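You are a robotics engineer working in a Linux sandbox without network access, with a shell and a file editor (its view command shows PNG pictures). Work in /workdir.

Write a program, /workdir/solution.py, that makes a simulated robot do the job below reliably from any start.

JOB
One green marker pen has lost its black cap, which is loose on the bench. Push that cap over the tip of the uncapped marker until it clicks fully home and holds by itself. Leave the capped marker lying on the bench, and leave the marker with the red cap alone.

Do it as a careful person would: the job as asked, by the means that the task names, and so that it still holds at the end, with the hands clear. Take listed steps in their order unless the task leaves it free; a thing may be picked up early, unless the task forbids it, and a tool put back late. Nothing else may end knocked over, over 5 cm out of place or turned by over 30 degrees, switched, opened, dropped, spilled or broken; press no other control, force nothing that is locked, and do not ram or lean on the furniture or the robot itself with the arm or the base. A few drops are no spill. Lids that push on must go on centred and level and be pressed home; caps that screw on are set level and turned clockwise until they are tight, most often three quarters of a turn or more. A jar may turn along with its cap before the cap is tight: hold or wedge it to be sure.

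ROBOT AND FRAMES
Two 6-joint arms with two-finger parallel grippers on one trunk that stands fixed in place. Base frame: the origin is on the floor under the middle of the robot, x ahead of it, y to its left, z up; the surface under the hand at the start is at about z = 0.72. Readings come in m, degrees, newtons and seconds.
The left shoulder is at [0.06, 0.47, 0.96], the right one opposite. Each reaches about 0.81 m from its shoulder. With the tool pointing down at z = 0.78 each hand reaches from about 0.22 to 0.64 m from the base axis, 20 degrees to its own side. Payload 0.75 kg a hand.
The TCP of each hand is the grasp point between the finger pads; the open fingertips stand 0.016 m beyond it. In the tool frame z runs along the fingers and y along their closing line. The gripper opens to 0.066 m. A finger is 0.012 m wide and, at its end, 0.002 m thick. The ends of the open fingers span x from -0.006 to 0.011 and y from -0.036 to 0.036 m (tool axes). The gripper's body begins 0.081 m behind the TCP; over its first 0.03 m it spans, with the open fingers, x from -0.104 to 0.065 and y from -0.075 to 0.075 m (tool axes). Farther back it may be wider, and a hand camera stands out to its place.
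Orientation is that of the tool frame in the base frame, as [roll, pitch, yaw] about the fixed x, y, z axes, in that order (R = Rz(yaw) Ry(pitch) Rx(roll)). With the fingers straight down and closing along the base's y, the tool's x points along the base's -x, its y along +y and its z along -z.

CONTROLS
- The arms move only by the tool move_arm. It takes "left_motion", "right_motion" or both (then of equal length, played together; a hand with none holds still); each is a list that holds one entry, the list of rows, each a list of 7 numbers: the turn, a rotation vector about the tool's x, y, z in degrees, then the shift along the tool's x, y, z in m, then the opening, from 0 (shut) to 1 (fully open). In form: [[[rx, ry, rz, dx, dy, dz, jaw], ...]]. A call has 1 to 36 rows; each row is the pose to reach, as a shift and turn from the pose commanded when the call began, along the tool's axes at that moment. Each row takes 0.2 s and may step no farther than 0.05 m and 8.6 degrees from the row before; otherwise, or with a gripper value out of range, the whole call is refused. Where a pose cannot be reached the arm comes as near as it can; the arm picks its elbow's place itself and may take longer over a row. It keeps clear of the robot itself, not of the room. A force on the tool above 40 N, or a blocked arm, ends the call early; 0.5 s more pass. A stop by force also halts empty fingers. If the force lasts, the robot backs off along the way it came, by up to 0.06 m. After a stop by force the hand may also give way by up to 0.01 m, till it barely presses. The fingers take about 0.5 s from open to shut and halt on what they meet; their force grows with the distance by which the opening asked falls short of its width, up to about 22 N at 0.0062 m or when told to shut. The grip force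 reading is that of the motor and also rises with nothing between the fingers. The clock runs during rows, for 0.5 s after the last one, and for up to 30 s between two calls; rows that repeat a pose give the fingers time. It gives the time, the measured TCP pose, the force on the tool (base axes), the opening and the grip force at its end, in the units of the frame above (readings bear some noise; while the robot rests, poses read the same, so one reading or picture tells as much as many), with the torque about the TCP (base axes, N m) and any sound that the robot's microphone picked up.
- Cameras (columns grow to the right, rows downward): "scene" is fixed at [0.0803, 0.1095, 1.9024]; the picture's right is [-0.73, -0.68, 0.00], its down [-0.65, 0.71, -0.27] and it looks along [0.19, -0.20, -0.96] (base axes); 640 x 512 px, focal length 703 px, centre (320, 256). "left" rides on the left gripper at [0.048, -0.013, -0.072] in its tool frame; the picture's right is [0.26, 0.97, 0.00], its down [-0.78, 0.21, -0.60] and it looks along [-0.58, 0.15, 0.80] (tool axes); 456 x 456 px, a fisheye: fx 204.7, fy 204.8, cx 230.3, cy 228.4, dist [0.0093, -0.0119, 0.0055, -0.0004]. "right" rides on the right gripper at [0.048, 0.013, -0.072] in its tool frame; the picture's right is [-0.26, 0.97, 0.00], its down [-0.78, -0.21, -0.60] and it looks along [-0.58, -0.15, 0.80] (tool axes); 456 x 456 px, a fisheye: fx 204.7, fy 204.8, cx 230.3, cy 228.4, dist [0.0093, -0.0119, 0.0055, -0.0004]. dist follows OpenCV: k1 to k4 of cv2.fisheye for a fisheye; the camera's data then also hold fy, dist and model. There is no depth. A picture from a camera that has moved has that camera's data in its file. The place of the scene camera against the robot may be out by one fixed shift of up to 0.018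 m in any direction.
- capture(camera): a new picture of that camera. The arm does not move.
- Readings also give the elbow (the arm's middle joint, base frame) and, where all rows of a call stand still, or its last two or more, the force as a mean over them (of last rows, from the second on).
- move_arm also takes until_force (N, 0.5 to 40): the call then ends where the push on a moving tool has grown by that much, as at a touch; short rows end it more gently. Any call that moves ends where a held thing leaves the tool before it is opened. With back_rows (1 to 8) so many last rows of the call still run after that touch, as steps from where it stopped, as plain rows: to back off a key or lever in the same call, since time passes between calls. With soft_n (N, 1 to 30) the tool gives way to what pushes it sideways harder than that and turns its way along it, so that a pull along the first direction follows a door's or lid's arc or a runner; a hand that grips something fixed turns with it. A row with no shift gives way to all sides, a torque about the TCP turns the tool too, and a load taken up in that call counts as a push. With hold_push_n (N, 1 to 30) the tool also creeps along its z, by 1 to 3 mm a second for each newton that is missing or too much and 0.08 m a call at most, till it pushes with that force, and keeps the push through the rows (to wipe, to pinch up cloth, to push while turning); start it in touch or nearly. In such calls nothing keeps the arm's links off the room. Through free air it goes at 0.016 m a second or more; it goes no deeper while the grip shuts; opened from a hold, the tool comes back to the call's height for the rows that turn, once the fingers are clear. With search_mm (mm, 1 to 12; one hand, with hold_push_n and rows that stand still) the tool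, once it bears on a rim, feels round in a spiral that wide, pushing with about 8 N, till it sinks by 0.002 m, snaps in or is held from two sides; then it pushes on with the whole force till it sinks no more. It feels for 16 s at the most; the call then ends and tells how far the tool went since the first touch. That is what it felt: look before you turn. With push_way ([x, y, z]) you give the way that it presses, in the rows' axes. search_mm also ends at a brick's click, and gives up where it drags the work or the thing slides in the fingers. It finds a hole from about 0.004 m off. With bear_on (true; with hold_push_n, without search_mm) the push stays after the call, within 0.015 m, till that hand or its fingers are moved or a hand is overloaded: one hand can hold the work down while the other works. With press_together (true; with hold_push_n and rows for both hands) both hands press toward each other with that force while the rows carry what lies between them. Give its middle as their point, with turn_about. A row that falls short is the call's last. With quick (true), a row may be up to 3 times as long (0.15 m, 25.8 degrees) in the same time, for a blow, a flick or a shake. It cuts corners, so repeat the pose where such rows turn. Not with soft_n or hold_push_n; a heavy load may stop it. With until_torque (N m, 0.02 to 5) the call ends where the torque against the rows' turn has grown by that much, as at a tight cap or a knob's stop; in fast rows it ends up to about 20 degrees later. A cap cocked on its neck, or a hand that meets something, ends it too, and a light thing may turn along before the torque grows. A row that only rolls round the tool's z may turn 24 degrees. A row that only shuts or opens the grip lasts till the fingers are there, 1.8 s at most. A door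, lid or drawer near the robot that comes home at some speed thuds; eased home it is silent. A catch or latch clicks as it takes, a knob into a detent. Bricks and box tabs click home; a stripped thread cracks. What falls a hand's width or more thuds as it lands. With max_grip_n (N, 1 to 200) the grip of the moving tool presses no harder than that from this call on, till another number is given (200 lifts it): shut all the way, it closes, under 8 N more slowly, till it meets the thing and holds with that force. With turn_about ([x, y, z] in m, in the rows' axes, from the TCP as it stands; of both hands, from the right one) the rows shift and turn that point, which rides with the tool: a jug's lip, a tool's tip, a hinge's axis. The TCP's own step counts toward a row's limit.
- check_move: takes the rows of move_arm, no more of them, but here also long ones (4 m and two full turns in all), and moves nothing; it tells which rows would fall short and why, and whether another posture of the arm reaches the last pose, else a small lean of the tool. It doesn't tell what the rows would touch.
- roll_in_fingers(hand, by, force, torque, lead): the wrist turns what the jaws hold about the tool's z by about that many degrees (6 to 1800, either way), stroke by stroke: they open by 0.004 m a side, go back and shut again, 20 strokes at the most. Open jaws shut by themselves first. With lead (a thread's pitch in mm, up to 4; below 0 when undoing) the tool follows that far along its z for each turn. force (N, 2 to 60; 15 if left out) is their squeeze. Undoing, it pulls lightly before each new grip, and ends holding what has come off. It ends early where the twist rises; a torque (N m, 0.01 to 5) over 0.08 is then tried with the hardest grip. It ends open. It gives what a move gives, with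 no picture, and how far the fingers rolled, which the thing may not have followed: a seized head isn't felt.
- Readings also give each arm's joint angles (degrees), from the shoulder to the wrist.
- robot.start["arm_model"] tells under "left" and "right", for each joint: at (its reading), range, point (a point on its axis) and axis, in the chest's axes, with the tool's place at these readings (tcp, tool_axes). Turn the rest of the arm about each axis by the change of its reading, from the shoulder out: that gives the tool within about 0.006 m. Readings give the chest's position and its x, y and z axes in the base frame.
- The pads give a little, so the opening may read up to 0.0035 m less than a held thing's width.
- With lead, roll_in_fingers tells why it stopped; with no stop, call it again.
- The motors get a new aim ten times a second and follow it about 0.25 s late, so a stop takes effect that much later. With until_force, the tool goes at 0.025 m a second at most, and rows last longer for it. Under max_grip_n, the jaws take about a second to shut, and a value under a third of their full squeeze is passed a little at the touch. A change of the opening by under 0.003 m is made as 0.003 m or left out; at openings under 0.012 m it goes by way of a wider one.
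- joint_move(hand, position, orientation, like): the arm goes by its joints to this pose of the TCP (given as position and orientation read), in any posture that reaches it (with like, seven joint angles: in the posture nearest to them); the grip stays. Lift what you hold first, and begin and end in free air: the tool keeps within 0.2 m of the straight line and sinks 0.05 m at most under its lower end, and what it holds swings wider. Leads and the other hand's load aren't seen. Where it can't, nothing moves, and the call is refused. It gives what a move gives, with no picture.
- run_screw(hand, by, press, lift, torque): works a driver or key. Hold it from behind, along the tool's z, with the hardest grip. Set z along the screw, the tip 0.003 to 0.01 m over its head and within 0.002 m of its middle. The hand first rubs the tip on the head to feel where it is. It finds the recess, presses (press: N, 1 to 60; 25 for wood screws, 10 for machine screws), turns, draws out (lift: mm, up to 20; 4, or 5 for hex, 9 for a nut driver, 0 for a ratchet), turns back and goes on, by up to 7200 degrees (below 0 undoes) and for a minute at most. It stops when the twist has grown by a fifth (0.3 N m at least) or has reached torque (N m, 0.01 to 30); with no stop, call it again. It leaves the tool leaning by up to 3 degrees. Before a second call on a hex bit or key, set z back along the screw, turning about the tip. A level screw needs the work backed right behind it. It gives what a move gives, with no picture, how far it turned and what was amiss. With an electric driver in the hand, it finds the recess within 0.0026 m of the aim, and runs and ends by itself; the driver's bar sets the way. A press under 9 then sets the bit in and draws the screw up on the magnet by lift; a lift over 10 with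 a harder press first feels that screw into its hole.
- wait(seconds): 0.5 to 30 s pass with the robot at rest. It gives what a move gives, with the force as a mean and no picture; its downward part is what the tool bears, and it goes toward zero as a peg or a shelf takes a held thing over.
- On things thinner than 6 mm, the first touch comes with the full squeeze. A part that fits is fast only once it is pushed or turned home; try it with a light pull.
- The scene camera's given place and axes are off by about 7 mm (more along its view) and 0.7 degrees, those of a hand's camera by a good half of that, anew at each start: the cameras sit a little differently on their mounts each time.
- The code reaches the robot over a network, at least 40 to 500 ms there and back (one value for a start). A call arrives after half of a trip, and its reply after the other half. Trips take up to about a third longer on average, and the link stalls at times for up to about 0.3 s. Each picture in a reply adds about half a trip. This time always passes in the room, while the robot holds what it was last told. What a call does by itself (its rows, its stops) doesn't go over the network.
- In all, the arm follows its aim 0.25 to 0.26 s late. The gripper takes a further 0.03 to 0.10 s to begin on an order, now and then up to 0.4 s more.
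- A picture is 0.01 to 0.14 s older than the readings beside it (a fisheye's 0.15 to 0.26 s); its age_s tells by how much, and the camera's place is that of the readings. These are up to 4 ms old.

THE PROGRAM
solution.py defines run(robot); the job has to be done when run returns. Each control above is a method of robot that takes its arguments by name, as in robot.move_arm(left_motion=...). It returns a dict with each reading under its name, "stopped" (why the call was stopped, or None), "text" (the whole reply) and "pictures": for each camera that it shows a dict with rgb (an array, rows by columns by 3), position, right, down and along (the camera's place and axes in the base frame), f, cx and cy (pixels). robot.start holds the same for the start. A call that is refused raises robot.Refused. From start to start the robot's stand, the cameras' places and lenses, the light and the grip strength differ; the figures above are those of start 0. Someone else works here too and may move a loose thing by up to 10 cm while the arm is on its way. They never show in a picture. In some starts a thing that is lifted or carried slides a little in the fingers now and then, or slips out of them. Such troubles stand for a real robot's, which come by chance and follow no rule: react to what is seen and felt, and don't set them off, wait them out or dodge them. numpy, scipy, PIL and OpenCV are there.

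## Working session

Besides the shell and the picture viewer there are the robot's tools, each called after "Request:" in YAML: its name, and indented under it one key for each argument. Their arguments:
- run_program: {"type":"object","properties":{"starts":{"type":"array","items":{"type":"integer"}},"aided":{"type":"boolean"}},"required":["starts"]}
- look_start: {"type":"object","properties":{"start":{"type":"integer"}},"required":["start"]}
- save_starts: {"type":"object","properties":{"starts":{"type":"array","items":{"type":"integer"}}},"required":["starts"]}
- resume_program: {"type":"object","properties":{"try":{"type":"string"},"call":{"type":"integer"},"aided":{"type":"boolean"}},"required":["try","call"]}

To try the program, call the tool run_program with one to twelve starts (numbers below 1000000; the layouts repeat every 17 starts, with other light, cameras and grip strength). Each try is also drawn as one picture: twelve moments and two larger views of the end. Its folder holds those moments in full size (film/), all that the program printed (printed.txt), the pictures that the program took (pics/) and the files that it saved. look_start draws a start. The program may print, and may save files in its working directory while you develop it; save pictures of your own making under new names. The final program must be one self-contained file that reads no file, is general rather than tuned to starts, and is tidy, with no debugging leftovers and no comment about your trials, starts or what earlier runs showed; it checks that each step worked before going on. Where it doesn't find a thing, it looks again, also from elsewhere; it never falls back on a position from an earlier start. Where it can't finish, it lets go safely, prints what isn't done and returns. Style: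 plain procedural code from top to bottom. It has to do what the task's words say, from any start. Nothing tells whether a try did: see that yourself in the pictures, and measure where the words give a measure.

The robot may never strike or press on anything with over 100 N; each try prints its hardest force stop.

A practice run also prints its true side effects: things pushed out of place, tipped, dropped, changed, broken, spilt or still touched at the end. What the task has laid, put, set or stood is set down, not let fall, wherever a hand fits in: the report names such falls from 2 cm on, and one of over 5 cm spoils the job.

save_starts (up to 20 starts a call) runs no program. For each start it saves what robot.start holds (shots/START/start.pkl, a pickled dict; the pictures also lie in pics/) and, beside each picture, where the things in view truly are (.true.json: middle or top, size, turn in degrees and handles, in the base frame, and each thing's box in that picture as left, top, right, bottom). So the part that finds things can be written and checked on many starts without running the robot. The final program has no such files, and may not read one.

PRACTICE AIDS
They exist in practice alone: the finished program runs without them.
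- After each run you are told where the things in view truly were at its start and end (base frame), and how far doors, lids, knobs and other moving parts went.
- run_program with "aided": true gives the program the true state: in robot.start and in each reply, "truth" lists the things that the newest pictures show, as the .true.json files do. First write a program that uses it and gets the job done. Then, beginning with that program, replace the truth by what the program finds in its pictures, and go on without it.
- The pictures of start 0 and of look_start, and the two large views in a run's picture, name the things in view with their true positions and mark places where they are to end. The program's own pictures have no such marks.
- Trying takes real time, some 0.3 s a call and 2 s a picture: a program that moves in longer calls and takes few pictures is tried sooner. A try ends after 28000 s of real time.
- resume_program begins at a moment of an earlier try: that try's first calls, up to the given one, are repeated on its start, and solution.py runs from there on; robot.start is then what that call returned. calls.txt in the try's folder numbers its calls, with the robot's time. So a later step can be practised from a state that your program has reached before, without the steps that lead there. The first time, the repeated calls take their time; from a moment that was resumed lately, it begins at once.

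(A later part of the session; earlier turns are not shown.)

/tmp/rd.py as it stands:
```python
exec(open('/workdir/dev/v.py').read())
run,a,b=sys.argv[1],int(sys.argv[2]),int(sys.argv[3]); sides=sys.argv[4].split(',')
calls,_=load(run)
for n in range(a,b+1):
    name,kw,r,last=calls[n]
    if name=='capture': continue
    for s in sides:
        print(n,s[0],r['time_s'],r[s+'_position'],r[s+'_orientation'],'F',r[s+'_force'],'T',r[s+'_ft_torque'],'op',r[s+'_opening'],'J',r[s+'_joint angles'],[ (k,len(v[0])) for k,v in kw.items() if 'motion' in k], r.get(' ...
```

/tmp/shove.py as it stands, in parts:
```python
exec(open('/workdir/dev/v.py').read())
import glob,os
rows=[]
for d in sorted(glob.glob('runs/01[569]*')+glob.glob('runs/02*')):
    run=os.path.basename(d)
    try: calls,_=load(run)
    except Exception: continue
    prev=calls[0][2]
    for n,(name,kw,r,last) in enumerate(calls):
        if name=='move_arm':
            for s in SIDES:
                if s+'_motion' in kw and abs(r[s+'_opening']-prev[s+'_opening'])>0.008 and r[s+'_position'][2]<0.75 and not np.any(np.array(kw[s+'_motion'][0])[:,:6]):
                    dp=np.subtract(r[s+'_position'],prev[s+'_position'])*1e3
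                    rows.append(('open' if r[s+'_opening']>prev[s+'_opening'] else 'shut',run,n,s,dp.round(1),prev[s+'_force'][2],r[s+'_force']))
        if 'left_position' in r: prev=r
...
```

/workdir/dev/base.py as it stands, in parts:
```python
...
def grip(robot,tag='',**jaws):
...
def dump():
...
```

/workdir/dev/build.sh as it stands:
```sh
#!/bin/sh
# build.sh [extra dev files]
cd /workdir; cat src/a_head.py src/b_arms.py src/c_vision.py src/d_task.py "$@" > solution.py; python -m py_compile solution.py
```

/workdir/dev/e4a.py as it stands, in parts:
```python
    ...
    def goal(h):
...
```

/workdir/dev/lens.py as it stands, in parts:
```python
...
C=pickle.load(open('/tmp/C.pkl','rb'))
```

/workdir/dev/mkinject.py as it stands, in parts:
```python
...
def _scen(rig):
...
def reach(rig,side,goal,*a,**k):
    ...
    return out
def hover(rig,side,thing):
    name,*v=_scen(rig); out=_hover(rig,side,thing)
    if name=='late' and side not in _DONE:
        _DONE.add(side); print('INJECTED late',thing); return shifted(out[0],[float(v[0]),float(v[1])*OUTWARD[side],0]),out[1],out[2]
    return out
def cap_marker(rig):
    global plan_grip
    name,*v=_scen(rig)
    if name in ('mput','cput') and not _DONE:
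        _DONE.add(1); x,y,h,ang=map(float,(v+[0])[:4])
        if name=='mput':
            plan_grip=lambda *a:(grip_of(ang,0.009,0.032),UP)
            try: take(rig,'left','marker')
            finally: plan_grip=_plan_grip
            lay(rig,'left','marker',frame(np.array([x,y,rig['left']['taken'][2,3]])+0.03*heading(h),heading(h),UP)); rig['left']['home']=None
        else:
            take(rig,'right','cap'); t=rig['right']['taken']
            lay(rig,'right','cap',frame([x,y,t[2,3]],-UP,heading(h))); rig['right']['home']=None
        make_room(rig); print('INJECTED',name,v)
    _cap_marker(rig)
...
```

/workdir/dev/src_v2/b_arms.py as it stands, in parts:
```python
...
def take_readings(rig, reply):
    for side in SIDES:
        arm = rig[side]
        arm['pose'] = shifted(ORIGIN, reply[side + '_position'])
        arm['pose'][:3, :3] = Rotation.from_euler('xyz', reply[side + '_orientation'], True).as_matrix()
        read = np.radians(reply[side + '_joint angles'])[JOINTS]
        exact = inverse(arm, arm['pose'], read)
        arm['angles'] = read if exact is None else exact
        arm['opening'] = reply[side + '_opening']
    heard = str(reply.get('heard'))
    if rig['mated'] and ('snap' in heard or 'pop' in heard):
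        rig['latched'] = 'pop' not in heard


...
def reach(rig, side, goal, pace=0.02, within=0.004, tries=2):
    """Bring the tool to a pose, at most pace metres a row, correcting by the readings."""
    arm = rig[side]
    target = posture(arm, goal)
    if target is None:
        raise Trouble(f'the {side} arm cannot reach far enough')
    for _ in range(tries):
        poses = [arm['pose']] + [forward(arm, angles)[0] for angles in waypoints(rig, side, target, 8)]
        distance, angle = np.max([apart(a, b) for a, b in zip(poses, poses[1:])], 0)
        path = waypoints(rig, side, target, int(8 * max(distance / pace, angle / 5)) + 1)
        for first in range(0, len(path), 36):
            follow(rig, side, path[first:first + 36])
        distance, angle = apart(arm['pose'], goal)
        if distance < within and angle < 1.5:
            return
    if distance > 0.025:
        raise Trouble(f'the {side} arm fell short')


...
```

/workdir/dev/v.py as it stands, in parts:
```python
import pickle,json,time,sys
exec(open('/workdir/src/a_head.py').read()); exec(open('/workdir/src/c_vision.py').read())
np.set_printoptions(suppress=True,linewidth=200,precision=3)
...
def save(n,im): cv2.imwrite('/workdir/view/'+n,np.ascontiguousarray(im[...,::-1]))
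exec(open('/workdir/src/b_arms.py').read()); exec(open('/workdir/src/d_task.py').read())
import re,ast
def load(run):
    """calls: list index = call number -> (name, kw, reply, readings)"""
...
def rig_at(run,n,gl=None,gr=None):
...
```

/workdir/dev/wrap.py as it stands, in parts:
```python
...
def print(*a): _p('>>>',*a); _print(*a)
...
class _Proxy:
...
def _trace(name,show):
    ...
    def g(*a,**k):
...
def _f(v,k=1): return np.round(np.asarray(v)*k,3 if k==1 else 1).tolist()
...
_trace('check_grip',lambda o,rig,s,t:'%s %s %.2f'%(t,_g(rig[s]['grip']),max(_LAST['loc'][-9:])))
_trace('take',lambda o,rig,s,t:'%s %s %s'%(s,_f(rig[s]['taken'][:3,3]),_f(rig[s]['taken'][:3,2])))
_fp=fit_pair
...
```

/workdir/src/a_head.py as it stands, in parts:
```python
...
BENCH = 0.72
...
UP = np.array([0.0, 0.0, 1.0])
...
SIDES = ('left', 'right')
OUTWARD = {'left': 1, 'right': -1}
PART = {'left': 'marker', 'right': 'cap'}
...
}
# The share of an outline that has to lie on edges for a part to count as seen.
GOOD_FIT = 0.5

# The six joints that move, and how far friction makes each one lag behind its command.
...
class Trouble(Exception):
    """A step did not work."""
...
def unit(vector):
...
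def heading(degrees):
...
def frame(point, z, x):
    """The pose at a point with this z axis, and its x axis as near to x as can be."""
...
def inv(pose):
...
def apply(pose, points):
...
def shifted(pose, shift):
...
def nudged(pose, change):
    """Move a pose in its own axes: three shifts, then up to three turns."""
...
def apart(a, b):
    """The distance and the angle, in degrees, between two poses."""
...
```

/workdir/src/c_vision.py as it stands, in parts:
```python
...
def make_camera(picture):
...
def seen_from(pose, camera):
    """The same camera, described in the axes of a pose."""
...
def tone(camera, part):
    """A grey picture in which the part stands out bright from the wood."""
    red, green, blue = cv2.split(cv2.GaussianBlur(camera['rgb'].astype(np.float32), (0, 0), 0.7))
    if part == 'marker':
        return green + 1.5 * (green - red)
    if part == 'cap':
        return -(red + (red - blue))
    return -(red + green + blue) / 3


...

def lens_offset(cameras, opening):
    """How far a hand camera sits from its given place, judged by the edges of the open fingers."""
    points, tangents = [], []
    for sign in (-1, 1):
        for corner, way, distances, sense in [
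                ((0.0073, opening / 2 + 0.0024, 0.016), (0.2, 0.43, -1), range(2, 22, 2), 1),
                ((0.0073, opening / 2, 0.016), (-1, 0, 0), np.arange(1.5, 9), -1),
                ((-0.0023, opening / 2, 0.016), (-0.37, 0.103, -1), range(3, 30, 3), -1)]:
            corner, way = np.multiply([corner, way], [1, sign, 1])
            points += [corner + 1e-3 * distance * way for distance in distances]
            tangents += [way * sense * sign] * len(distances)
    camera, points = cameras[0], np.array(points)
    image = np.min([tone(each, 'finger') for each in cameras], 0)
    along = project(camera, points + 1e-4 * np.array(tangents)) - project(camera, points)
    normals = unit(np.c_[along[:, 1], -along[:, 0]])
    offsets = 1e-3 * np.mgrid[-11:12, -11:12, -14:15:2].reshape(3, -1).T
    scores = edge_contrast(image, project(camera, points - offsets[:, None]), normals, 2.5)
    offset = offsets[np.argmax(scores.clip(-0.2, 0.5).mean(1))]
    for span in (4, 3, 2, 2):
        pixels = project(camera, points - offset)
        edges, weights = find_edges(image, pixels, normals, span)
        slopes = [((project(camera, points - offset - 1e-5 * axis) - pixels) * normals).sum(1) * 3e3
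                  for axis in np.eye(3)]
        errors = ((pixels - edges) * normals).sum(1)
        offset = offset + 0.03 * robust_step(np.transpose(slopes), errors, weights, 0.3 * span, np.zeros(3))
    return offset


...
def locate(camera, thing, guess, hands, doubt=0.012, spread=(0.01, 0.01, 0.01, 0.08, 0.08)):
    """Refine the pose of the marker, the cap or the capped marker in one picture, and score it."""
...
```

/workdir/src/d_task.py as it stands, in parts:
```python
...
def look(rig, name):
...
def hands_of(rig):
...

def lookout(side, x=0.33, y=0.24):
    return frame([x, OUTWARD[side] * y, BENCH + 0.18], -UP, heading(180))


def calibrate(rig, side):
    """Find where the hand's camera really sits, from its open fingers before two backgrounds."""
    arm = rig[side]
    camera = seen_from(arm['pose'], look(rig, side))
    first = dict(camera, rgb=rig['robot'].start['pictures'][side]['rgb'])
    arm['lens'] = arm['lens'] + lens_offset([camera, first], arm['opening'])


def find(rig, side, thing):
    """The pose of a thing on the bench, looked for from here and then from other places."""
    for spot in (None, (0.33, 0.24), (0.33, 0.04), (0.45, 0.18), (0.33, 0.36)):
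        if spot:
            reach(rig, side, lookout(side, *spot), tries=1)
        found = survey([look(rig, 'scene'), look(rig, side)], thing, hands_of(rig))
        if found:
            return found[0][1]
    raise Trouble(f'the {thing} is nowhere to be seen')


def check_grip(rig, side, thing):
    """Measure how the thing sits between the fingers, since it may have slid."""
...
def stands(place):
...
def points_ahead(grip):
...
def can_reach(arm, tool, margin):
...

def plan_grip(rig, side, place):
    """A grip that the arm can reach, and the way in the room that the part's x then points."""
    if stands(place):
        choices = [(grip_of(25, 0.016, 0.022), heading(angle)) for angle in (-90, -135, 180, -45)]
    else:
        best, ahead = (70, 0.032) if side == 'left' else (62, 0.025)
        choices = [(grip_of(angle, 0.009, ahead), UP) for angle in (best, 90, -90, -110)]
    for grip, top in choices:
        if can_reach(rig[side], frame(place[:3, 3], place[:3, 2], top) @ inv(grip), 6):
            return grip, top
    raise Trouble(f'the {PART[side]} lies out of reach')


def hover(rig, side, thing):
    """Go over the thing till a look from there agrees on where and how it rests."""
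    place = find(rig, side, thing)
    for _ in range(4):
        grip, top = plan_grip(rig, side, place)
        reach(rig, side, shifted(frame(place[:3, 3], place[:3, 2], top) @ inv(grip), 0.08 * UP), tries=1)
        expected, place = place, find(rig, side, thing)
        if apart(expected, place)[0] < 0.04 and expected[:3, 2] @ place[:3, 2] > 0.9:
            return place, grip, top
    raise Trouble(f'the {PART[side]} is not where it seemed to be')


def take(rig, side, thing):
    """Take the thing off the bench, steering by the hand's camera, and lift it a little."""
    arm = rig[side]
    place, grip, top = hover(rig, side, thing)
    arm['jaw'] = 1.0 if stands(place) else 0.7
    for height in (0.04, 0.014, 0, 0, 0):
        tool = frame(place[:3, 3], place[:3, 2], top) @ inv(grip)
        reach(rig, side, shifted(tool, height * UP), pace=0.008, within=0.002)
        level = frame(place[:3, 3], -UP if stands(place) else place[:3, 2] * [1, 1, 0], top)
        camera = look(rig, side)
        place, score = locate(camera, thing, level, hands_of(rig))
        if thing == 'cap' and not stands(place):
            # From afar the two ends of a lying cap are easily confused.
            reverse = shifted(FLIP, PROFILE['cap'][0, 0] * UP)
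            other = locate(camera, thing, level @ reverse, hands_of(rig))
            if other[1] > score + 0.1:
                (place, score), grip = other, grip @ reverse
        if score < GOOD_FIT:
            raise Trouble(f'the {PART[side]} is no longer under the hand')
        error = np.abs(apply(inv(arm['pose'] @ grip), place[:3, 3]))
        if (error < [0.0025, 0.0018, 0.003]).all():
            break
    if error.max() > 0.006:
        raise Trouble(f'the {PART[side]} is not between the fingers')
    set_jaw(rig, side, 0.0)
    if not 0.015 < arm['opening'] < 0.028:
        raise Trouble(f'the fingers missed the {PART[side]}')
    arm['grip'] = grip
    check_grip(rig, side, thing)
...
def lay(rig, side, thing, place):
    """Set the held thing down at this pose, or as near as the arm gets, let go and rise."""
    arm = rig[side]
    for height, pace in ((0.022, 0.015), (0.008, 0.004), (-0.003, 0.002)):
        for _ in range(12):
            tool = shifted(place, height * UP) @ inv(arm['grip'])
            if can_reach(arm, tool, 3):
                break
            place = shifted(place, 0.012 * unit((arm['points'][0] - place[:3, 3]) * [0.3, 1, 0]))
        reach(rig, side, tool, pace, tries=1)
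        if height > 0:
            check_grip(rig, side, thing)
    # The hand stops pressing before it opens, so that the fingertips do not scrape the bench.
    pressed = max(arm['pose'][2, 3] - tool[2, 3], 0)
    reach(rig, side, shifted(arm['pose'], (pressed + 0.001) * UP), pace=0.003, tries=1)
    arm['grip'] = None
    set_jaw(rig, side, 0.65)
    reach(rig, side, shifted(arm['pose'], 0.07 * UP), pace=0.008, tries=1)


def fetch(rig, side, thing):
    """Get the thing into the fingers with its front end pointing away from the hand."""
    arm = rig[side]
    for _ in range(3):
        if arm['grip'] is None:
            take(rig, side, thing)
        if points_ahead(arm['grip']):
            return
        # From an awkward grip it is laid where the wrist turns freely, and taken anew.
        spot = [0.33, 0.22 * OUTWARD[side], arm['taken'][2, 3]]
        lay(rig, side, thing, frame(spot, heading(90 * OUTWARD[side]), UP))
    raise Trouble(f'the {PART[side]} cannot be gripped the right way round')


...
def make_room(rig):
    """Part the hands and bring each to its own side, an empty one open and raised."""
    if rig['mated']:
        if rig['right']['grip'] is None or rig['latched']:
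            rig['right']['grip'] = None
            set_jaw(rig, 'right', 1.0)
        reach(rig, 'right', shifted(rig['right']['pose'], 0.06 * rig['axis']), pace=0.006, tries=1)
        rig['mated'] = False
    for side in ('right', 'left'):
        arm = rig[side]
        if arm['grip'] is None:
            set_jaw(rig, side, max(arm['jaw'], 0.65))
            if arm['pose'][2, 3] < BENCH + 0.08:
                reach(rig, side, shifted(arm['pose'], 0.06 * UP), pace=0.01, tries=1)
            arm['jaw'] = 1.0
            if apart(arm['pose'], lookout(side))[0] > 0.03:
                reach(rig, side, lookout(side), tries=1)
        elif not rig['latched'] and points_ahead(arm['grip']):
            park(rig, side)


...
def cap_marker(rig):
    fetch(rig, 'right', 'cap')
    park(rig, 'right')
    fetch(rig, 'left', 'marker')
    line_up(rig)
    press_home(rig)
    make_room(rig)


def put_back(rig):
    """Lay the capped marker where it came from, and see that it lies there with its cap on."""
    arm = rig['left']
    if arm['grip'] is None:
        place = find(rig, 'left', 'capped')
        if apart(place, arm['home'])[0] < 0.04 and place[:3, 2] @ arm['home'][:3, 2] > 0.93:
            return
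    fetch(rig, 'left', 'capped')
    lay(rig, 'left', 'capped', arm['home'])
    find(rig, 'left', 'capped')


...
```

```bash
cd /workdir && python /tmp/shove.py; ls runs | tail -30; cat runs/021_start12/trace.txt | head -60
```

```text
open 58 median shove 1.9 Fz before pct [-11.5    -0.525   8.8    10.625  15.   ]
   020_start0 65 left [-6.9 -0.1  1.2] 14.9 [1.9, -1.3, -4.0]
   015_start14 73 left [ 0.6  1.6 -5.9] 14.7 [-13.2, 18.0, 9.2]
   019_start4 104 left [-1.7  1.2 -5. ] 13.0 [-6.2, 9.2, 6.4]
   020_start11 84 left [-0.9  1.3 -4.9] 10.2 [-3.3, 4.6, 4.7]
   019_start2 219 left [ 4.7 -1.1 -0.6] 12.5 [10.1, -11.8, 9.1]
   020_start0 121 left [-4.8  0.   0.2] 8.8 [-4.6, 1.5, 11.0]
   020_start5 104 left [ 4.7 -0.5  0.6] 9.2 [11.0, -14.1, 8.9]
   015_start13 72 left [-0.4  1.  -4.2] 13.9 [-3.0, 6.5, 9.0]
shut 71 median shove 1.2 Fz before pct [-9.5   4.45  5.6   6.45 11.  ]
   019_start7 31 left [-4.7  0.4 -0.2] 7.0 [-2.9, -2.6, 11.8]
   019_start3 32 left [1.6 2.8 0.1] -5.9 [8.6, -13.9, -0.6]
   019_start7 89 left [-1.1  2.6 -1.2] 7.5 [3.4, -5.7, 8.2]
   019_start5 36 left [ 1.7  2.4 -0.2] -6.3 [7.6, -11.0, -1.8]
   020_start11 33 left [-2.6 -0.1 -1.3] 11.0 [-2.2, -1.3, 8.2]
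   021_start10 84 right [-1.4  2.4 -0.2] 7.4 [3.9, 9.0, 6.4]
   020_start3 56 left [ 2.5 -0.6  0.1] 8.5 [-14.2, 14.2, 5.7]
   020_start5 56 left [ 1.8 -1.7 -0.5] 6.9 [-7.0, 10.5, 4.0]
019_start0
019_start1
019_start2
019_start3
019_start4
019_start5
019_start6
019_start7
020_start0
020_start1
020_start10
020_start11
020_start2
020_start3
020_start4
020_start5
020_start6
020_start7
020_start8
020_start9
021_start0
021_start1
021_start10
021_start12
021_start13
021_start14
021_start15
021_start3
021_start6
021_start9
  4.8 #3    truth b[0.359, 0.111, 0.73] t90 m[0.35, -0.13, 0.744] t0
  4.8 #3 calibrate [-3.9, -1.8, 9.4]
  4.8 #4 calibrate [-2.8, 1.9, 1.8]
  4.8 #6 survey cap [(2.59, [0.346, -0.141, 0.725], [0.0, 0.0, -1.0]), (1.15, [0.357, -0.125, 0.737], [0.6, 0.8, -0.0])]
 15.4 #9 survey cap [(2.45, [0.347, -0.132, 0.719], [-0.0, -0.0, -1.0]), (0.97, [0.326, 0.06, 0.714], [0.2, -0.1, -1.0])]
 26.4 #17    truth b[0.359, 0.111, 0.73] t90 m[0.352, -0.131, 0.744] t1
 26.4 #17 check_grip cap ang 27 at [10.7, -0.7, 35.1] 0.85
 28.3 #18 take right [0.351, -0.13, 0.718] [-0.003, -0.063, -0.998]
 34.0 #20    truth b[0.359, 0.111, 0.73] t90 m[0.343, -0.222, 0.781] t73
 34.0 #21 survey marker [(2.42, [0.366, 0.122, 0.707], [0.1, 1.0, -0.0]), (1.26, [0.358, 0.035, 0.7], [-0.1, -1.0, -0.0])]
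 41.9 #23    truth b[0.359, 0.111, 0.73] t90 m[0.342, -0.222, 0.781] t73
 41.9 #24 survey marker [(2.26, [0.353, 0.141, 0.715], [0.1, 1.0, -0.0])]
 45.9 #26    truth b[0.359, 0.111, 0.73] t90 m[0.341, -0.222, 0.781] t73
 47.5 #28    truth b[0.359, 0.111, 0.73] t90 m[0.341, -0.222, 0.78] t73
 49.8 #31    truth b[0.359, 0.111, 0.73] t90 m[0.341, -0.222, 0.781] t73
 51.0 #32 ['stopped in row 2 (left hand): the force on the tool passed its limit at 43 N (the readings are from after the stop); the commanded pose is now the measured one']
 51.0 >>> Trouble: stopped in row 2 (left hand): the force on the tool passed its limit at 43 N (the readings are from after the stop); the commanded pose is now the measured one.
 59.5 #37    truth b[0.359, 0.111, 0.73] t90 m[0.343, -0.224, 0.78] t72
 59.5 #38 survey marker [(2.47, [0.362, 0.125, 0.716], [0.1, 1.0, -0.0]), (1.3, [0.351, 0.057, 0.723], [-0.1, -1.0, 0.1])]
 66.9 #40    truth b[0.359, 0.111, 0.73] t90 m[0.342, -0.225, 0.78] t72
 66.9 #41 survey marker [(2.23, [0.352, 0.141, 0.717], [0.1, 1.0, -0.0]), (1.24, [0.343, 0.072, 0.719], [-0.1, -1.0, 0.1])]
 76.5 #47 ['stopped in row 2 (left hand): the force on the tool passed its limit at 48 N (the readings are from after the stop); the commanded pose is now the measured one']
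 76.5 >>> Trouble: stopped in row 2 (left hand): the force on the tool passed its limit at 48 N (the readings are from after the stop); the commanded pose is now the measured one.
 85.0 #52    truth b[0.359, 0.111, 0.73] t90 m[0.345, -0.225, 0.781] t72
 85.0 #53 survey marker [(2.55, [0.363, 0.123, 0.713], [0.1, 1.0, -0.0]), (1.35, [0.356, 0.038, 0.704], [-0.1, -1.0, -0.0])]
 93.8 #55    truth b[0.359, 0.111, 0.73] t90 m[0.346, -0.224, 0.781] t72
 93.8 #56 survey marker [(2.25, [0.353, 0.142, 0.714], [0.2, 1.0, -0.1])]
100.0 #59    truth b[0.359, 0.111, 0.73] t90 m[0.347, -0.224, 0.781] t72
104.5 #63 ['stopped in row 2 (left hand): the force on the tool passed its limit at 40 N (the readings are from after the stop); the commanded pose is now the measured one']
104.5 >>> Trouble: stopped in row 2 (left hand): the force on the tool passed its limit at 40 N (the readings are from after the stop); the commanded pose is now the measured one.
117.9 #68    truth b[0.359, 0.111, 0.73] t90 m[0.356, -0.131, 0.763] t1
117.9 #68 check_grip cap ang 28 at [10.2, -0.6, 35.7] 0.89
119.6 #70    truth b[0.359, 0.111, 0.73] t90 m[0.35, -0.132, 0.749] t1
119.6 #70 check_grip cap ang 27 at [10.6, -0.6, 35.5] 0.84
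127.4 #74 lay cap
132.2 #76    truth b[0.359, 0.111, 0.73] t90 m[0.355, -0.13, 0.744] t0
132.2 #77 survey cap [(2.54, [0.35, -0.141, 0.724], [0.0, 0.0, -1.0]), (1.23, [0.363, -0.124, 0.735], [0.6, 0.8, -0.0])]
141.4 #80 survey cap [(2.45, [0.352, -0.131, 0.719], [-0.0, -0.0, -1.0]), (0.8, [0.327, 0.066, 0.713], [0.2, -0.0, -1.0])]
152.8 #89    truth b[0.359, 0.111, 0.73] t90 m[0.356, -0.129, 0.744] t0
152.8 #89 check_grip cap ang 26 at [9.3, -0.1, 33.8] 0.76
155.0 #90 take right [0.354, -0.128, 0.719] [-0.012, -0.043, -0.999]
160.7 #92    truth b[0.359, 0.111, 0.73] t90 m[0.344, -0.222, 0.783] t73
160.7 #93    truth b[0.359, 0.111, 0.73] t90 m[0.343, -0.222, 0.783] t73
160.7 #93 survey marker [(1.62, [0.365, 0.122, 0.709], [0.1, 1.0, -0.0]), (1.36, [0.356, 0.037, 0.702], [-0.1, -1.0, -0.0])]
168.5 #95    truth b[0.359, 0.111, 0.73] t90 m[0.342, -0.222, 0.782] t73
168.5 #96 survey marker [(2.3, [0.354, 0.142, 0.714], [0.1, 1.0, -0.1])]
175.9 #102 ['stopped in row 2 (left hand): the force on the tool passed its limit at 40 N (the readings are from after the stop); the commanded pose is now the measured one']
175.9 >>> Trouble: stopped in row 2 (left hand): the force on the tool passed its limit at 40 N (the readings are from after the stop); the commanded pose is now the measured one.
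184.4 #107    truth b[0.359, 0.111, 0.73] t90 m[0.342, -0.224, 0.779] t73
184.4 #108 survey marker [(2.43, [0.363, 0.124, 0.714], [0.1, 1.0, -0.0]), (1.26, [0.353, 0.05, 0.716], [-0.1, -1.0, 0.1])]
191.8 #111 survey marker [(2.33, [0.353, 0.142, 0.715], [0.1, 1.0, -0.0])]
195.7 #113    truth b[0.359, 0.111, 0.73] t90 m[0.341, -0.224, 0.779] t73
200.1 #118 ['stopped in row 2 (left hand): the force on the tool passed its limit at 40 N (the readings are from after the stop); the commanded pose is now the measured one']
200.1 >>> Trouble: stopped in row 2 (left hand): the force on the tool passed its limit at 40 N (the readings are from after the stop); the commanded pose is now the measured one.
208.5 #123    truth b[0.359, 0.111, 0.73] t90 m[0.341, -0.225, 0.779] t73
208.5 #124    truth b[0.359, 0.111, 0.73] t90 m[0.34, -0.225, 0.779] t73
208.5 #124 survey marker [(1.53, [0.363, 0.124, 0.715], [0.1, 1.0, -0.0]), (1.29, [0.356, 0.038, 0.703], [-0.1, -1.0, -0.0])]
215.9 #126    truth b[0.359, 0.111, 0.73] t90 m[0.339, -0.225, 0.778] t73
215.9 #127 survey marker [(2.26, [0.352, 0.141, 0.715], [0.1, 1.0, -0.0]), (1.16, [0.343, 0.071, 0.718], [-0.1, -1.0, 0.0])]
220.2 #129    truth b[0.359, 0.111, 0.73] t90 m[0.338, -0.225, 0.778] t73
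```

```bash
cd /workdir && python /tmp/rd.py 021_start12 24 33 left | cut -c1-150; python /tmp/rd.py 021_start12 41 47 left | cut -c1-150; cat > /tmp/fz.py <<'E'
exec(open('/workdir/dev/v.py').read())
import glob,os
rows=[]
for d in sorted(glob.glob('runs/01[569]*')+glob.glob('runs/02*')):
    run=os.path.basename(d)
    try: calls,_=load(run)
    except Exception: continue
    for n,(name,kw,r,last) in enumerate(calls):
        if name=='move_arm' and 'hold_push_n' not in kw:
            for s in SIDES:
                if s+'_motion' in kw and r[s+'_position'][2]<0.8:
                    rows.append((r[s+'_force'][2],r[s+'_position'][2],run,n,s,r[s+'_opening'],r[s+'_force']))
free=[r for r in rows if r[1]>0.745]; low=[r for r in rows if r[1]<=0.745 and r[5]>0.04 and r[2]!='021_start12']
print('free',len(free),np.percentile([r[0] for r in free],[0,5,50,95,99,100]))
for r in sorted(free,key=lambda r:-r[0])[:10]: print(r)
print('low open',len(low),np.percentile([r[0] for r in low],[0,5,50,95,99,100]), np.percentile([r[1] for r in low],[0,5,50,95]))
for r in sorted(low,key=lambda r:-r[0])[:14]: print(r)
low=[r for r in rows if r[1]<=0.745 and r[5]<0.04 and r[2]!='021_start12']
print('low held',len(low),np.percentile([r[0] for r in low],[0,5,50,95,99,100]))
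for r in sorted(low,key=lambda r:-r[0])[:10]: print(r)
E
python /tmp/fz.py
```

```text
25 l 45.9 [0.3467, 0.1034, 0.7645] [-180.0, -17.5, 81.2] F [11.7, -19.7, -7.9] T [0.31, 0.09, 0.04] op 0.0461 J [56.9, 46.8, 0.0, 77.1, -12.4, 69.8, -
27 l 47.5 [0.3493, 0.1048, 0.7411] [179.8, -23.0, 83.1] F [-10.6, 19.2, 5.0] T [-0.41, -0.1, -0.06] op 0.0461 J [57.8, 52.9, 0.0, 71.2, -15.0, 74.6, -
29 l 48.8 [0.3505, 0.104, 0.7367] [-179.8, -21.9, 82.0] F [-1.3, -3.5, 22.2] T [0.66, 0.63, 0.01] op 0.0466 J [57.5, 53.0, 0.0, 71.7, -14.6, 73.0, -34
30 l 49.8 [0.3509, 0.1038, 0.7368] [-179.8, -21.8, 82.0] F [-3.9, -3.4, 35.6] T [1.04, 1.22, -0.19] op 0.0474 J [57.4, 53.0, 0.0, 71.7, -14.5, 72.8, -
32 l 51.0 [0.3504, 0.1038, 0.7368] [-179.5, -21.7, 81.8] F [3.2, -8.6, 2.7] T [-0.24, 0.13, -0.06] op 0.0466 J [57.4, 53.0, 0.0, 71.7, -14.3, 73.0, -3
33 l 51.8 [0.3503, 0.1039, 0.7368] [-179.5, -21.7, 81.8] F [2.1, -5.6, 3.5] T [0.24, 0.21, 0.01] op 0.0464 J [57.4, 53.0, 0.0, 71.7, -14.3, 73.0, -34.
42 l 72.2 [0.3475, 0.1028, 0.7653] [179.9, -19.7, 81.9] F [3.1, -5.6, 5.2] T [0.27, 0.25, 0.05] op 0.0461 J [57.4, 48.1, 0.0, 74.6, -13.4, 72.9, -35.1
44 l 73.9 [0.3491, 0.1057, 0.7388] [-179.8, -23.1, 82.4] F [-10.5, 19.0, 5.1] T [-0.4, -0.08, -0.1] op 0.0461 J [57.7, 53.2, 0.0, 71.3, -15.0, 74.4, -
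46 l 75.2 [0.35, 0.1045, 0.7367] [-179.5, -22.7, 82.4] F [-6.2, 4.8, 26.5] T [0.94, 0.9, -0.18] op 0.0473 J [57.5, 53.5, 0.0, 71.0, -14.6, 74.1, -33.8
47 l 76.5 [0.3495, 0.1045, 0.7368] [-179.2, -22.4, 82.1] F [3.4, -6.6, 4.4] T [-0.17, 0.04, -0.11] op 0.0466 J [57.4, 53.3, 0.0, 71.2, -14.3, 73.9, -3
free 1469 [-14.5 -11.2   3.7   7.9   9.4  14.3]
(14.3, 0.7559, '021_start12', 210, 'right', 0.0199, [-10.7, -10.3, 14.3])
(13.0, 0.7608, '021_start6', 24, 'right', 0.0202, [-15.0, -10.9, 13.0])
(12.3, 0.7804, '019_start6', 104, 'right', 0.0214, [-7.5, -13.8, 12.3])
(12.1, 0.7834, '019_start6', 96, 'right', 0.0214, [-6.3, -12.9, 12.1])
(10.3, 0.7821, '019_start6', 100, 'right', 0.0214, [-10.7, -14.8, 10.3])
(10.2, 0.7976, '016_start101', 46, 'right', 0.0198, [-10.0, -6.7, 10.2])
(10.2, 0.7895, '020_start5', 91, 'right', 0.0198, [-7.3, -14.6, 10.2])
(10.1, 0.7993, '021_start14', 63, 'right', 0.0202, [-7.5, -10.2, 10.1])
(10.0, 0.7891, '016_start107', 62, 'right', 0.02, [-8.6, -10.7, 10.0])
(9.9, 0.7831, '015_start9', 62, 'right', 0.02, [-7.3, -12.2, 9.9])
low open 167 [-9.8  -8.57  5.2   9.27 11.34 15.1 ] [0.733 0.735 0.737 0.742]
(15.1, 0.735, '020_start0', 25, 'left', 0.0401, [-9.1, 9.9, 15.1])
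(12.0, 0.7352, '019_start0', 106, 'left', 0.0406, [-4.2, 3.4, 12.0])
(11.0, 0.7347, '020_start0', 121, 'left', 0.0412, [-4.6, 1.5, 11.0])
(11.0, 0.7381, '020_start11', 31, 'left', 0.0461, [4.7, -9.7, 11.0])
(9.5, 0.7353, '016_start102', 72, 'left', 0.0416, [0.6, -2.1, 9.5])
(9.5, 0.7346, '020_start0', 55, 'left', 0.0458, [3.5, -5.0, 9.5])
(9.5, 0.7344, '020_start3', 14, 'left', 0.0461, [-10.9, 11.3, 9.5])
(9.4, 0.7347, '020_start0', 79, 'left', 0.0464, [-1.3, -1.3, 9.4])
(9.3, 0.737, '020_start5', 52, 'left', 0.0461, [-6.8, 9.8, 9.3])
(9.2, 0.7378, '015_start14', 73, 'left', 0.0433, [-13.2, 18.0, 9.2])
(9.2, 0.7346, '020_start2', 57, 'right', 0.046, [-8.6, -6.2, 9.2])
(9.1, 0.7354, '019_start2', 219, 'left', 0.0418, [10.1, -11.8, 9.1])
(9.0, 0.7357, '015_start13', 72, 'left', 0.0423, [-3.0, 6.5, 9.0])
(8.9, 0.7371, '020_start5', 104, 'left', 0.0416, [11.0, -14.1, 8.9])
low held 159 [-11.5    -9.03    6.     12.51   14.942  17.2  ]
(17.2, 0.734, '021_start0', 66, 'left', 0.0186, [-13.6, 11.5, 17.2])
(15.0, 0.7363, '020_start3', 63, 'left', 0.0186, [-9.0, 8.0, 15.0])
(14.9, 0.7339, '020_start0', 64, 'left', 0.0186, [-9.9, 8.3, 14.9])
(14.7, 0.7437, '015_start14', 72, 'left', 0.0185, [-12.5, 15.7, 14.7])
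(14.5, 0.7329, '021_start9', 43, 'right', 0.0212, [-10.3, -6.8, 14.5])
(13.9, 0.7399, '015_start13', 71, 'left', 0.0185, [-10.1, 17.7, 13.9])
(13.0, 0.7425, '019_start4', 103, 'left', 0.0185, [-10.7, 14.1, 13.0])
(12.6, 0.744, '021_start1', 112, 'left', 0.0184, [-11.2, 17.7, 12.6])
(12.5, 0.736, '019_start2', 218, 'left', 0.0186, [5.7, -13.0, 12.5])
(12.2, 0.7386, '020_start7', 93, 'left', 0.0185, [-10.5, 15.1, 12.2])
```

```bash
cd /workdir && python /tmp/t11.py; sed -n '/INJECTED/,$p' runs/021_start15/trace.txt | grep -v truth | cut -c1-220 | head -70
```

```text
78 [0.339 0.067 0.811] [-0.361  0.022 -0.932] [-0.932  0.007  0.362] [0.305 0.066 0.729] [-1.    -0.014  0.018] score 0.55 [np.float64(0.4750563337403247), np.float64(0.7176829818281033)] [-0.005  0.003  0.004 -0.086  0.018  0.052]
80 [0.348 0.065 0.777] [-0.421 -0.031 -0.906] [-0.904 -0.06   0.423] [0.299 0.065 0.728] [-0.981 -0.    -0.193] score 0.53 [np.float64(0.5945482802084053), np.float64(0.5860895846856607)] [-0.001 -0.001  0.006 -0.014 -0.194  0.   ]
82 [0.335 0.065 0.756] [-0.162 -0.001 -0.987] [-0.987 -0.009  0.162] [0.302 0.066 0.726] [-0.995 -0.025 -0.099] score 0.43 [np.float64(0.3652575859245558), np.float64(0.5288801306452313)] [-0.002  0.001 -0.003  0.024 -0.099 -0.008]
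110.8 >>> INJECTED ccarry 0.0
115.8 >>> Trouble: the marker slipped out.
124.5 #73 survey capped [(2.19, [0.302, 0.064, 0.731], [-1.0, 0.0, 0.0])]
124.5 #75 survey capped [(2.22, [0.302, 0.064, 0.731], [-1.0, 0.0, 0.0])]
137.3 #78 survey capped [(0.97, [0.309, 0.063, 0.734], [-1.0, -0.1, 0.1])]
145.6 >>> Trouble: the marker is no longer under the hand.
151.0 #86 survey capped [(2.22, [0.302, 0.064, 0.731], [-1.0, 0.0, 0.0])]
151.0 #88 survey capped [(2.2, [0.302, 0.064, 0.729], [-1.0, 0.0, 0.0])]
162.3 #91 survey capped [(1.0, [0.309, 0.063, 0.734], [-1.0, -0.1, 0.1])]
169.4 >>> Trouble: the marker is no longer under the hand.
174.8 #99 survey capped [(2.21, [0.302, 0.065, 0.731], [-1.0, 0.0, 0.0])]
174.8 #101 survey capped [(2.23, [0.302, 0.064, 0.73], [-1.0, 0.0, 0.0])]
184.1 #104 survey capped [(1.01, [0.309, 0.063, 0.736], [-1.0, -0.1, 0.0])]
192.9 >>> Trouble: the marker is no longer under the hand.
198.2 #114 survey capped [(2.22, [0.302, 0.064, 0.73], [-1.0, 0.0, 0.0])]
198.2 #116 survey capped [(2.23, [0.302, 0.064, 0.73], [-1.0, 0.0, 0.0])]
207.2 #119 survey capped [(1.0, [0.309, 0.063, 0.733], [-1.0, -0.1, 0.1])]
215.5 >>> Trouble: the marker is no longer under the hand.
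220.8 #128 survey capped [(2.23, [0.302, 0.065, 0.731], [-1.0, 0.0, 0.0])]
220.8 #130 survey capped [(2.25, [0.302, 0.064, 0.731], [-1.0, 0.0, 0.0])]
231.0 #133 survey capped [(1.0, [0.309, 0.063, 0.734], [-1.0, -0.1, 0.1])]
241.8 >>> Trouble: the marker is no longer under the hand.
247.2 #145 survey capped [(2.26, [0.302, 0.065, 0.731], [-1.0, 0.0, 0.0])]
247.2 #147 survey capped [(2.19, [0.302, 0.064, 0.73], [-1.0, 0.0, 0.0])]
256.7 #150 survey capped [(0.95, [0.309, 0.063, 0.734], [-1.0, -0.1, 0.1])]
266.3 >>> Trouble: the marker is no longer under the hand.
271.6 #161 survey capped [(2.25, [0.302, 0.064, 0.73], [-1.0, 0.0, 0.0])]
271.6 #163 survey capped [(2.24, [0.302, 0.063, 0.729], [-1.0, 0.0, 0.0])]
281.3 #166 survey capped [(1.7, [0.304, 0.065, 0.727], [-1.0, 0.0, -0.0])]
288.0 >>> Trouble: the marker is no longer under the hand.
293.3 #174 survey capped [(2.25, [0.302, 0.064, 0.73], [-1.0, 0.0, 0.0])]
293.3 #176 survey capped [(2.2, [0.303, 0.064, 0.731], [-1.0, 0.0, 0.0])]
303.3 #179 survey capped [(1.69, [0.304, 0.065, 0.728], [-1.0, -0.0, -0.0])]
315.1 >>> Trouble: the marker is no longer under the hand.
320.6 >>> Not done: the capped marker was not seen back in its place.
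```

```bash
cd /workdir && cat > /tmp/near.py <<'E'
exec(open('/workdir/dev/v.py').read())
import glob,os
from multiprocessing import Pool
def cases(run):
    cv2.setNumThreads(1)
    try: calls,_=load(run)
    except Exception: return []
    tr=open(f'/workdir/runs/{run}/trace.txt').read().split('\n'); out=[]; last=None
    for l in tr:
        m=re.match(r'\s*[\d.]+ #(\d+) survey (\w+) \[\([\d.]+, (\[.*?\]), (\[.*?\])\)',l)
        if m: last=(int(m[1]),m[2],eval(m[3]),eval(m[4]))
        m=re.match(r'\s*[\d.]+ #(\d+) take (\w+) (\[.*?\]) (\[.*?\])',l)
        if m and last:
            side=m[2]; thing=last[1]; z=np.array(eval(m[4])); st=z[2]<-0.7
            place=frame(last[2],-UP if st else z*[1,1,0],heading(-90) if st else UP)
            ns=[n for n in range(last[0]+1,int(m[1])) if calls[n][0]=='capture' and calls[n][1]['camera']==side][:-1]
            for k,n in enumerate(ns[:3]):
                rig=rig_at(run,n); cam=look(rig,side)
                level=frame(place[:3,3],-UP if st else place[:3,2]*[1,1,0],place[:3,0])
                place,score=locate(cam,thing,level,hands_of(rig))
                o=[]
                for sh in ([0,0.03,0],[0,-0.045,0],[0,0.07,0])+(() if st else ([0,0,0.03],[0,0,-0.03],[0,0,0.06],[0,0,-0.06])):
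                    p,s=locate(cam,thing,nudged(level,sh),hands_of(rig))
                    o.append(s if np.linalg.norm(p[:3,3]-place[:3,3])>0.008 else -1)
                out.append((run,n,thing,st,k,score,o,np.degrees(np.arcsin(place[2,2]))))
    return out
runs=[os.path.basename(d) for d in sorted(glob.glob('runs/019*')+glob.glob('runs/02*'))]
with Pool() as p: R=sum(p.map(cases,runs),[])
pickle.dump(R,open('/tmp/near.pkl','wb'))
for key in (('marker',False),('capped',False),('cap',True),('cap',False)):
    a=[r for r in R if r[2:4]==key]
    if not a: continue
    print(key,len(a),'true',np.percentile([r[5] for r in a],[0,5,25,50]).round(2),'tilt',np.percentile([r[7] for r in a],[0,5,50,95,100]).round(0))
    O=np.array([r[6] for r in a]); print('  false max',O.max(0).round(2),'p90',np.percentile(O,90,0).round(2))
E
time python /tmp/near.py
```

```text
('marker', False) 117 true [0.49 0.68 0.78 0.83] tilt [-10.  -1.   1.   3.   9.]
  false max [0.12 0.15 0.22 0.53 0.58 0.32 0.34] p90 [0.08 0.09 0.06 0.51 0.53 0.24 0.31]
('capped', False) 6 true [0.8  0.81 0.83 0.87] tilt [-0. -0.  1.  1.  1.]
  false max [0.12 0.03 0.13 0.51 0.53 0.28 0.19] p90 [0.1  0.02 0.12 0.49 0.51 0.27 0.19]
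('cap', True) 99 true [0.75 0.84 0.87 0.88] tilt [-90. -89. -88. -84. -84.]
  false max [0.29 0.21 0.18] p90 [0.12 0.13 0.14]
('cap', False) 24 true [0.67 0.72 0.77 0.82] tilt [-3. -2.  1.  4.  5.]
  false max [0.47 0.38 0.34 0.34 0.68 0.35 0.25] p90 [0.35 0.21 0.3  0.32 0.36 0.21 0.15]
real	0m50.691s
user	1m28.402s
sys	0m6.242s
```

```bash
cd /workdir && cp -r src dev/src_v3 && python - <<'E'
import re
def sub(path, old, new):
    s=open(path).read(); assert s.count(old)==1,(path,old,s.count(old)); open(path,'w').write(s.replace(old,new))
a,b,c,d=['src/'+n for n in ('a_head.py','b_arms.py','c_vision.py','d_task.py')]
sub(a,'''# The share of an outline that has to lie on edges for a part to count as seen.
GOOD_FIT = 0.5
''','''# The share of an outline that has to lie on edges for a part to count as found, and as still there.
GOOD_FIT, FAIR_FIT = 0.5, 0.35
# Places over the bench, ahead and outward, from which a hand looks for things.
LOOKOUTS = [(0.33, 0.24), (0.33, 0.04), (0.45, 0.18), (0.33, 0.36)]
# An upward force, in newtons, that the joints' friction does not explain.
BEARING = 16
''')
sub(b,'''        arm['opening'] = reply[side + '_opening']
''','''        arm['opening'] = reply[side + '_opening']
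        arm['bears'] = reply[side + '_force'][2] > BEARING
''')
sub(b,'''        if distance < within and angle < 1.5:
            return
    if distance > 0.025:
        raise Trouble(f'the {side} arm fell short')
''','''        if arm['bears'] or (distance < within and angle < 1.5):
            break
    if distance > 0.025:
        raise Trouble(f'the {side} arm fell short')


def ease_off(rig, side, goal):
    """Take back as much of a way down to the goal as was blocked, so that the hand stops pressing."""
    pose = rig[side]['pose']
    blocked = max(pose[2, 3] - goal[2, 3], 0)
    reach(rig, side, shifted(pose, (blocked + 0.001) * UP), pace=0.003, tries=1)
''')
sub(c,'''    if part == 'cap':
        return -(red + (red - blue))
    return -(red + green + blue) / 3
''','''    return -(red + (red - blue))
''')
sub(c,'''def lens_offset(cameras, opening):
    """How far a hand camera sits from its given place, judged by the edges of the open fingers."""
''','''def lens_offset(cameras, opening):
    """How far a hand camera sits from its given place, judged by the edges of the open fingers,
    which are as black as the cap. Also gives the share of the worse finger's edges that matched."""
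''')
sub(c,"tone(each, 'finger')","tone(each, 'cap')")
sub(c,'''0.3 * span, np.zeros(3))
    return offset
''','''0.3 * span, np.zeros(3))
    return offset, (weights * np.exp(-0.5 * errors ** 2)).reshape(2, -1).mean(1).min()
''')
sub(d,'''def lookout(side, x=0.33, y=0.24):
    return frame([x, OUTWARD[side] * y, BENCH + 0.18], -UP, heading(180))
''','''def lookout(side, spot):
    return frame([spot[0], OUTWARD[side] * spot[1], BENCH + 0.18], -UP, heading(180))
''')
sub(d,'''    """Find where the hand's camera really sits, from its open fingers before two backgrounds."""
    arm = rig[side]
    camera = seen_from(arm['pose'], look(rig, side))
    first = dict(camera, rgb=rig['robot'].start['pictures'][side]['rgb'])
    arm['lens'] = arm['lens'] + lens_offset([camera, first], arm['opening'])
''','''    """Find where the hand's camera really sits, from its open fingers before several backgrounds."""
    arm = rig[side]
    cameras, fits = [make_camera(rig['robot'].start['pictures'][side])], []
    for spot in LOOKOUTS:
        if fits:
            reach(rig, side, lookout(side, spot), tries=1)
        cameras.insert(0, seen_from(arm['pose'], look(rig, side)))
        fits.append(lens_offset(cameras, arm['opening']))
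        if fits[-1][1] > 0.7:
            break
    offset, share = max(fits, key=lambda each: each[1])
    if share < FAIR_FIT:
        raise Trouble(f'the {side} camera does not show its fingers')
    arm['lens'] = arm['lens'] + offset
    make_room(rig)
''')
sub(d,'''    for spot in (None, (0.33, 0.24), (0.33, 0.04), (0.45, 0.18), (0.33, 0.36)):
        if spot:
            reach(rig, side, lookout(side, *spot), tries=1)
''','''    for spot in [None] + LOOKOUTS:
        if spot:
            reach(rig, side, lookout(side, spot), tries=1)
''')
sub(d,'''            if apart(arm['pose'], lookout(side))[0] > 0.03:
                reach(rig, side, lookout(side), tries=1)
''','''            if apart(arm['pose'], lookout(side, LOOKOUTS[0]))[0] > 0.03:
                reach(rig, side, lookout(side, LOOKOUTS[0]), tries=1)
''')
sub(d,'''def plan_grip(rig, side, place):
    """A grip that the arm can reach, and the way in the room that the part's x then points."""
''','''def within_reach(arm, place, grip):
    """The place, moved toward the shoulder as far as is needed to get there with this grip."""
    for _ in range(12):
        if can_reach(arm, place @ inv(grip), 3):
            break
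        place = shifted(place, 0.012 * unit((arm['points'][0] - place[:3, 3]) * [0.3, 1, 0]))
    return place


def plan_grip(rig, side, place, suits):
    """A grip within reach, one that suits if there is any, and the way that the part's x then points."""
''')
sub(d,'''    for grip, top in choices:
''','''    for grip, top in sorted(choices, key=lambda choice: not suits(choice[0])):
''')
sub(d,"def hover(rig, side, thing):","def hover(rig, side, thing, suits):")
sub(d,"plan_grip(rig, side, place)\n","plan_grip(rig, side, place, suits)\n")
sub(d,"def take(rig, side, thing):","def take(rig, side, thing, suits):")
sub(d,'''    place, grip, top = hover(rig, side, thing)
    arm['jaw'] = 1.0 if stands(place) else 0.7
    for height in (0.04, 0.014, 0, 0, 0):
        tool = frame(place[:3, 3], place[:3, 2], top) @ inv(grip)
        reach(rig, side, shifted(tool, height * UP), pace=0.008, within=0.002)
''','''    place, grip, top = hover(rig, side, thing, suits)
    arm['jaw'] = 1.0 if stands(place) else 0.7
    floor = 0
    for height in (0.04, 0.014, 0, 0, 0):
        tool = frame(place[:3, 3], place[:3, 2], top) @ inv(grip)
        tool[2, 3] = max(tool[2, 3] + height, floor)
        reach(rig, side, tool, pace=0.008, within=0.002)
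        if arm['bears']:
            ease_off(rig, side, tool)
            floor = arm['pose'][2, 3]
''')
sub(d,'''        if score < GOOD_FIT:
            raise Trouble(f'the {PART[side]} is no longer under the hand')
        error = np.abs(apply(inv(arm['pose'] @ grip), place[:3, 3]))
''','''        if score < FAIR_FIT:
            raise Trouble(f'the {PART[side]} is no longer under the hand')
        pinch = inv(grip)[2, 3] * UP
        error = np.abs(apply(inv(arm['pose'] @ grip) @ place, pinch) - pinch)
''')
sub(d,'''        for _ in range(12):
            tool = shifted(place, height * UP) @ inv(arm['grip'])
            if can_reach(arm, tool, 3):
                break
            place = shifted(place, 0.012 * unit((arm['points'][0] - place[:3, 3]) * [0.3, 1, 0]))
        reach(rig, side, tool, pace, tries=1)
        if height > 0:
            check_grip(rig, side, thing)
    # The hand stops pressing before it opens, so that the fingertips do not scrape the bench.
    pressed = max(arm['pose'][2, 3] - tool[2, 3], 0)
    reach(rig, side, shifted(arm['pose'], (pressed + 0.001) * UP), pace=0.003, tries=1)
''','''        place = within_reach(arm, place, arm['grip'])
        tool = shifted(place, height * UP) @ inv(arm['grip'])
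        reach(rig, side, tool, pace, tries=1)
        if height > 0:
            check_grip(rig, side, thing)
    ease_off(rig, side, tool)
''')
sub(d,'''def fetch(rig, side, thing):
    """Get the thing into the fingers with its front end pointing away from the hand."""
''','''def fetch(rig, side, thing, suits):
    """Get the thing into the fingers, in a grip that suits what comes next."""
''')
sub(d,'''            take(rig, side, thing)
        if points_ahead(arm['grip']):
''','''            take(rig, side, thing, suits)
        if suits(arm['grip']):
''')
sub(d,"fetch(rig, 'right', 'cap')","fetch(rig, 'right', 'cap', points_ahead)")
sub(d,"fetch(rig, 'left', 'marker')","fetch(rig, 'left', 'marker', points_ahead)")
sub(d,'''    arm = rig['left']
    if arm['grip'] is None:
        place = find(rig, 'left', 'capped')
        if apart(place, arm['home'])[0] < 0.04 and place[:3, 2] @ arm['home'][:3, 2] > 0.93:
            return
    fetch(rig, 'left', 'capped')
    lay(rig, 'left', 'capped', arm['home'])
''','''    arm, home = rig['left'], rig['left']['home']
    if arm['grip'] is None:
        place = find(rig, 'left', 'capped')
        if apart(place, home)[0] < 0.04 and place[:3, 2] @ home[:3, 2] > 0.93:
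            return
    fetch(rig, 'left', 'capped', lambda grip: apart(within_reach(arm, home, grip), home)[0] < 0.03)
    lay(rig, 'left', 'capped', home)
''')
E
sed -i "s/_trace('take',lambda o,rig,s,t:/_trace('take',lambda o,rig,s,t,su:/" dev/wrap.py
cat >> dev/wrap.py <<'E'
_trace('lens_offset',lambda o,c,op:'%s %.2f n=%d'%(_f(o[0],1e3),o[1],len(c)))
_trace('ease_off',lambda o,rig,s,g:'%s blocked %.1f'%(s,1e3*(rig[s]['pose'][2,3]-g[2,3])))
E
sed -i "s/def hover(rig,side,thing):/def hover(rig,side,thing,su):/; s/_hover(rig,side,thing)/_hover(rig,side,thing,su)/; s/take(rig,'left','marker')/take(rig,'left','marker',points_ahead)/; s/take(rig,'right','cap')/take(rig,'right','cap',points_ahead)/" dev/mkinject.py
cat > /tmp/l2.py <<'E'
exec(open('/workdir/dev/lens.py').read())
from multiprocessing import Pool
def one(c):
    cv2.setNumThreads(1); o,s=lens_offset(c[1],c[2]); return np.r_[o*1e3,s,len(c[1])]
with Pool() as p: R=np.array(p.map(one,C))
R0=np.load('/tmp/R.npy'); sh=R0[...,3:].min(-1); ref=R0[np.arange(len(R0)),sh.argmax(1),:3]; d=np.linalg.norm(R[:,:3]-ref,axis=1)
for k in (1,2):
    m=R[:,4]==k; print(k,m.sum(),np.percentile(R[m,3],[0,2,5,10,25,50]).round(2),'bad',R[m&(d>2)], 'd pct',np.percentile(d[m],[50,90,99]))
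for i in np.argsort(R[:,3])[:14]: print(C[i][0],R[i].round(2),d[i].round(1))
E
python /tmp/l2.py
```

```text
1 154 [0.4  0.61 0.69 0.73 0.79 0.88] bad [[ 2.237  6.298 -7.475  0.402  1.   ]] d pct [0.028 0.116 0.359]
2 56 [0.77 0.78 0.8  0.88 0.92 0.95] bad [] d pct [0.022 0.091 0.22 ]
320r [ 2.24  6.3  -7.48  0.4   1.  ] 2.3
13r [-1.73  0.16  1.68  0.56  1.  ] 0.1
314r [-3.83 -2.45  1.48  0.57  1.  ] 0.1
331r [-5.39  0.66  1.05  0.6   1.  ] 0.0
358r [-1.27  2.96  0.58  0.66  1.  ] 0.0
300r [ 2.08  1.98 -6.83  0.66  1.  ] 0.1
3r [-3.01 -0.75  8.38  0.68  1.  ] 0.1
334l [ 2.06 -2.54 -2.    0.68  1.  ] 0.3
303r [ 2.46 -0.63  1.46  0.69  1.  ] 0.1
342r [ 1.26  0.43 -3.01  0.7   1.  ] 0.1
338r [-7.38  1.63  6.13  0.71  1.  ] 0.1
316r [3.56 1.99 0.14 0.71 1.  ] 0.0
12l [ 0.6   0.6  -0.96  0.72  1.  ] 0.0
343r [-3.74 -0.51  3.55  0.72  1.  ] 0.0
```

```bash
cd /workdir && python - <<'E'
s=open('dev/mkinject.py').read()
s=s.replace("def cap_marker(rig):\n    global plan_grip","""_calibrate=calibrate
def calibrate(rig,side):
    name,*v=_scen(rig); _calibrate(rig,side)
    if name=='lens': rig[side]['lens']=rig[side]['lens']+[0,0,float(v[0])]; print('INJECTED lens')
def cap_marker(rig):
    global plan_grip""")
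open('dev/mkinject.py','w').write(s)
E
grep -n "mput\|cput" runs/021_start*/printed.txt runs/020_start*/printed.txt | head -20
python dev/mkinject.py 12:none 15:ccarry 0:mput,0.36,-0.03,80,-110 3:mput,0.30,-0.01,80,-110 1:mput,0.42,0.02,80,70 7:lens,0.007 4:cstart 8:ccarry && dev/build.sh dev/wrap.py dev/inject.py && echo ok
```

```text
runs/021_start0/printed.txt:1:INJECTED mput ['0.36', '-0.03', '80', '-110']
runs/021_start1/printed.txt:1:INJECTED cput ['0.35', '0.01', '-90']
runs/021_start3/printed.txt:1:INJECTED mput ['0.37', '0.015', '80', '90']
runs/021_start6/printed.txt:1:INJECTED cput ['0.43', '-0.14', '-90']
runs/020_start0/printed.txt:1:INJECTED mput ['0.36', '-0.03', '80', '-110']
runs/020_start3/printed.txt:1:INJECTED mput ['0.42', '0.02', '80', '-110']
ok
```

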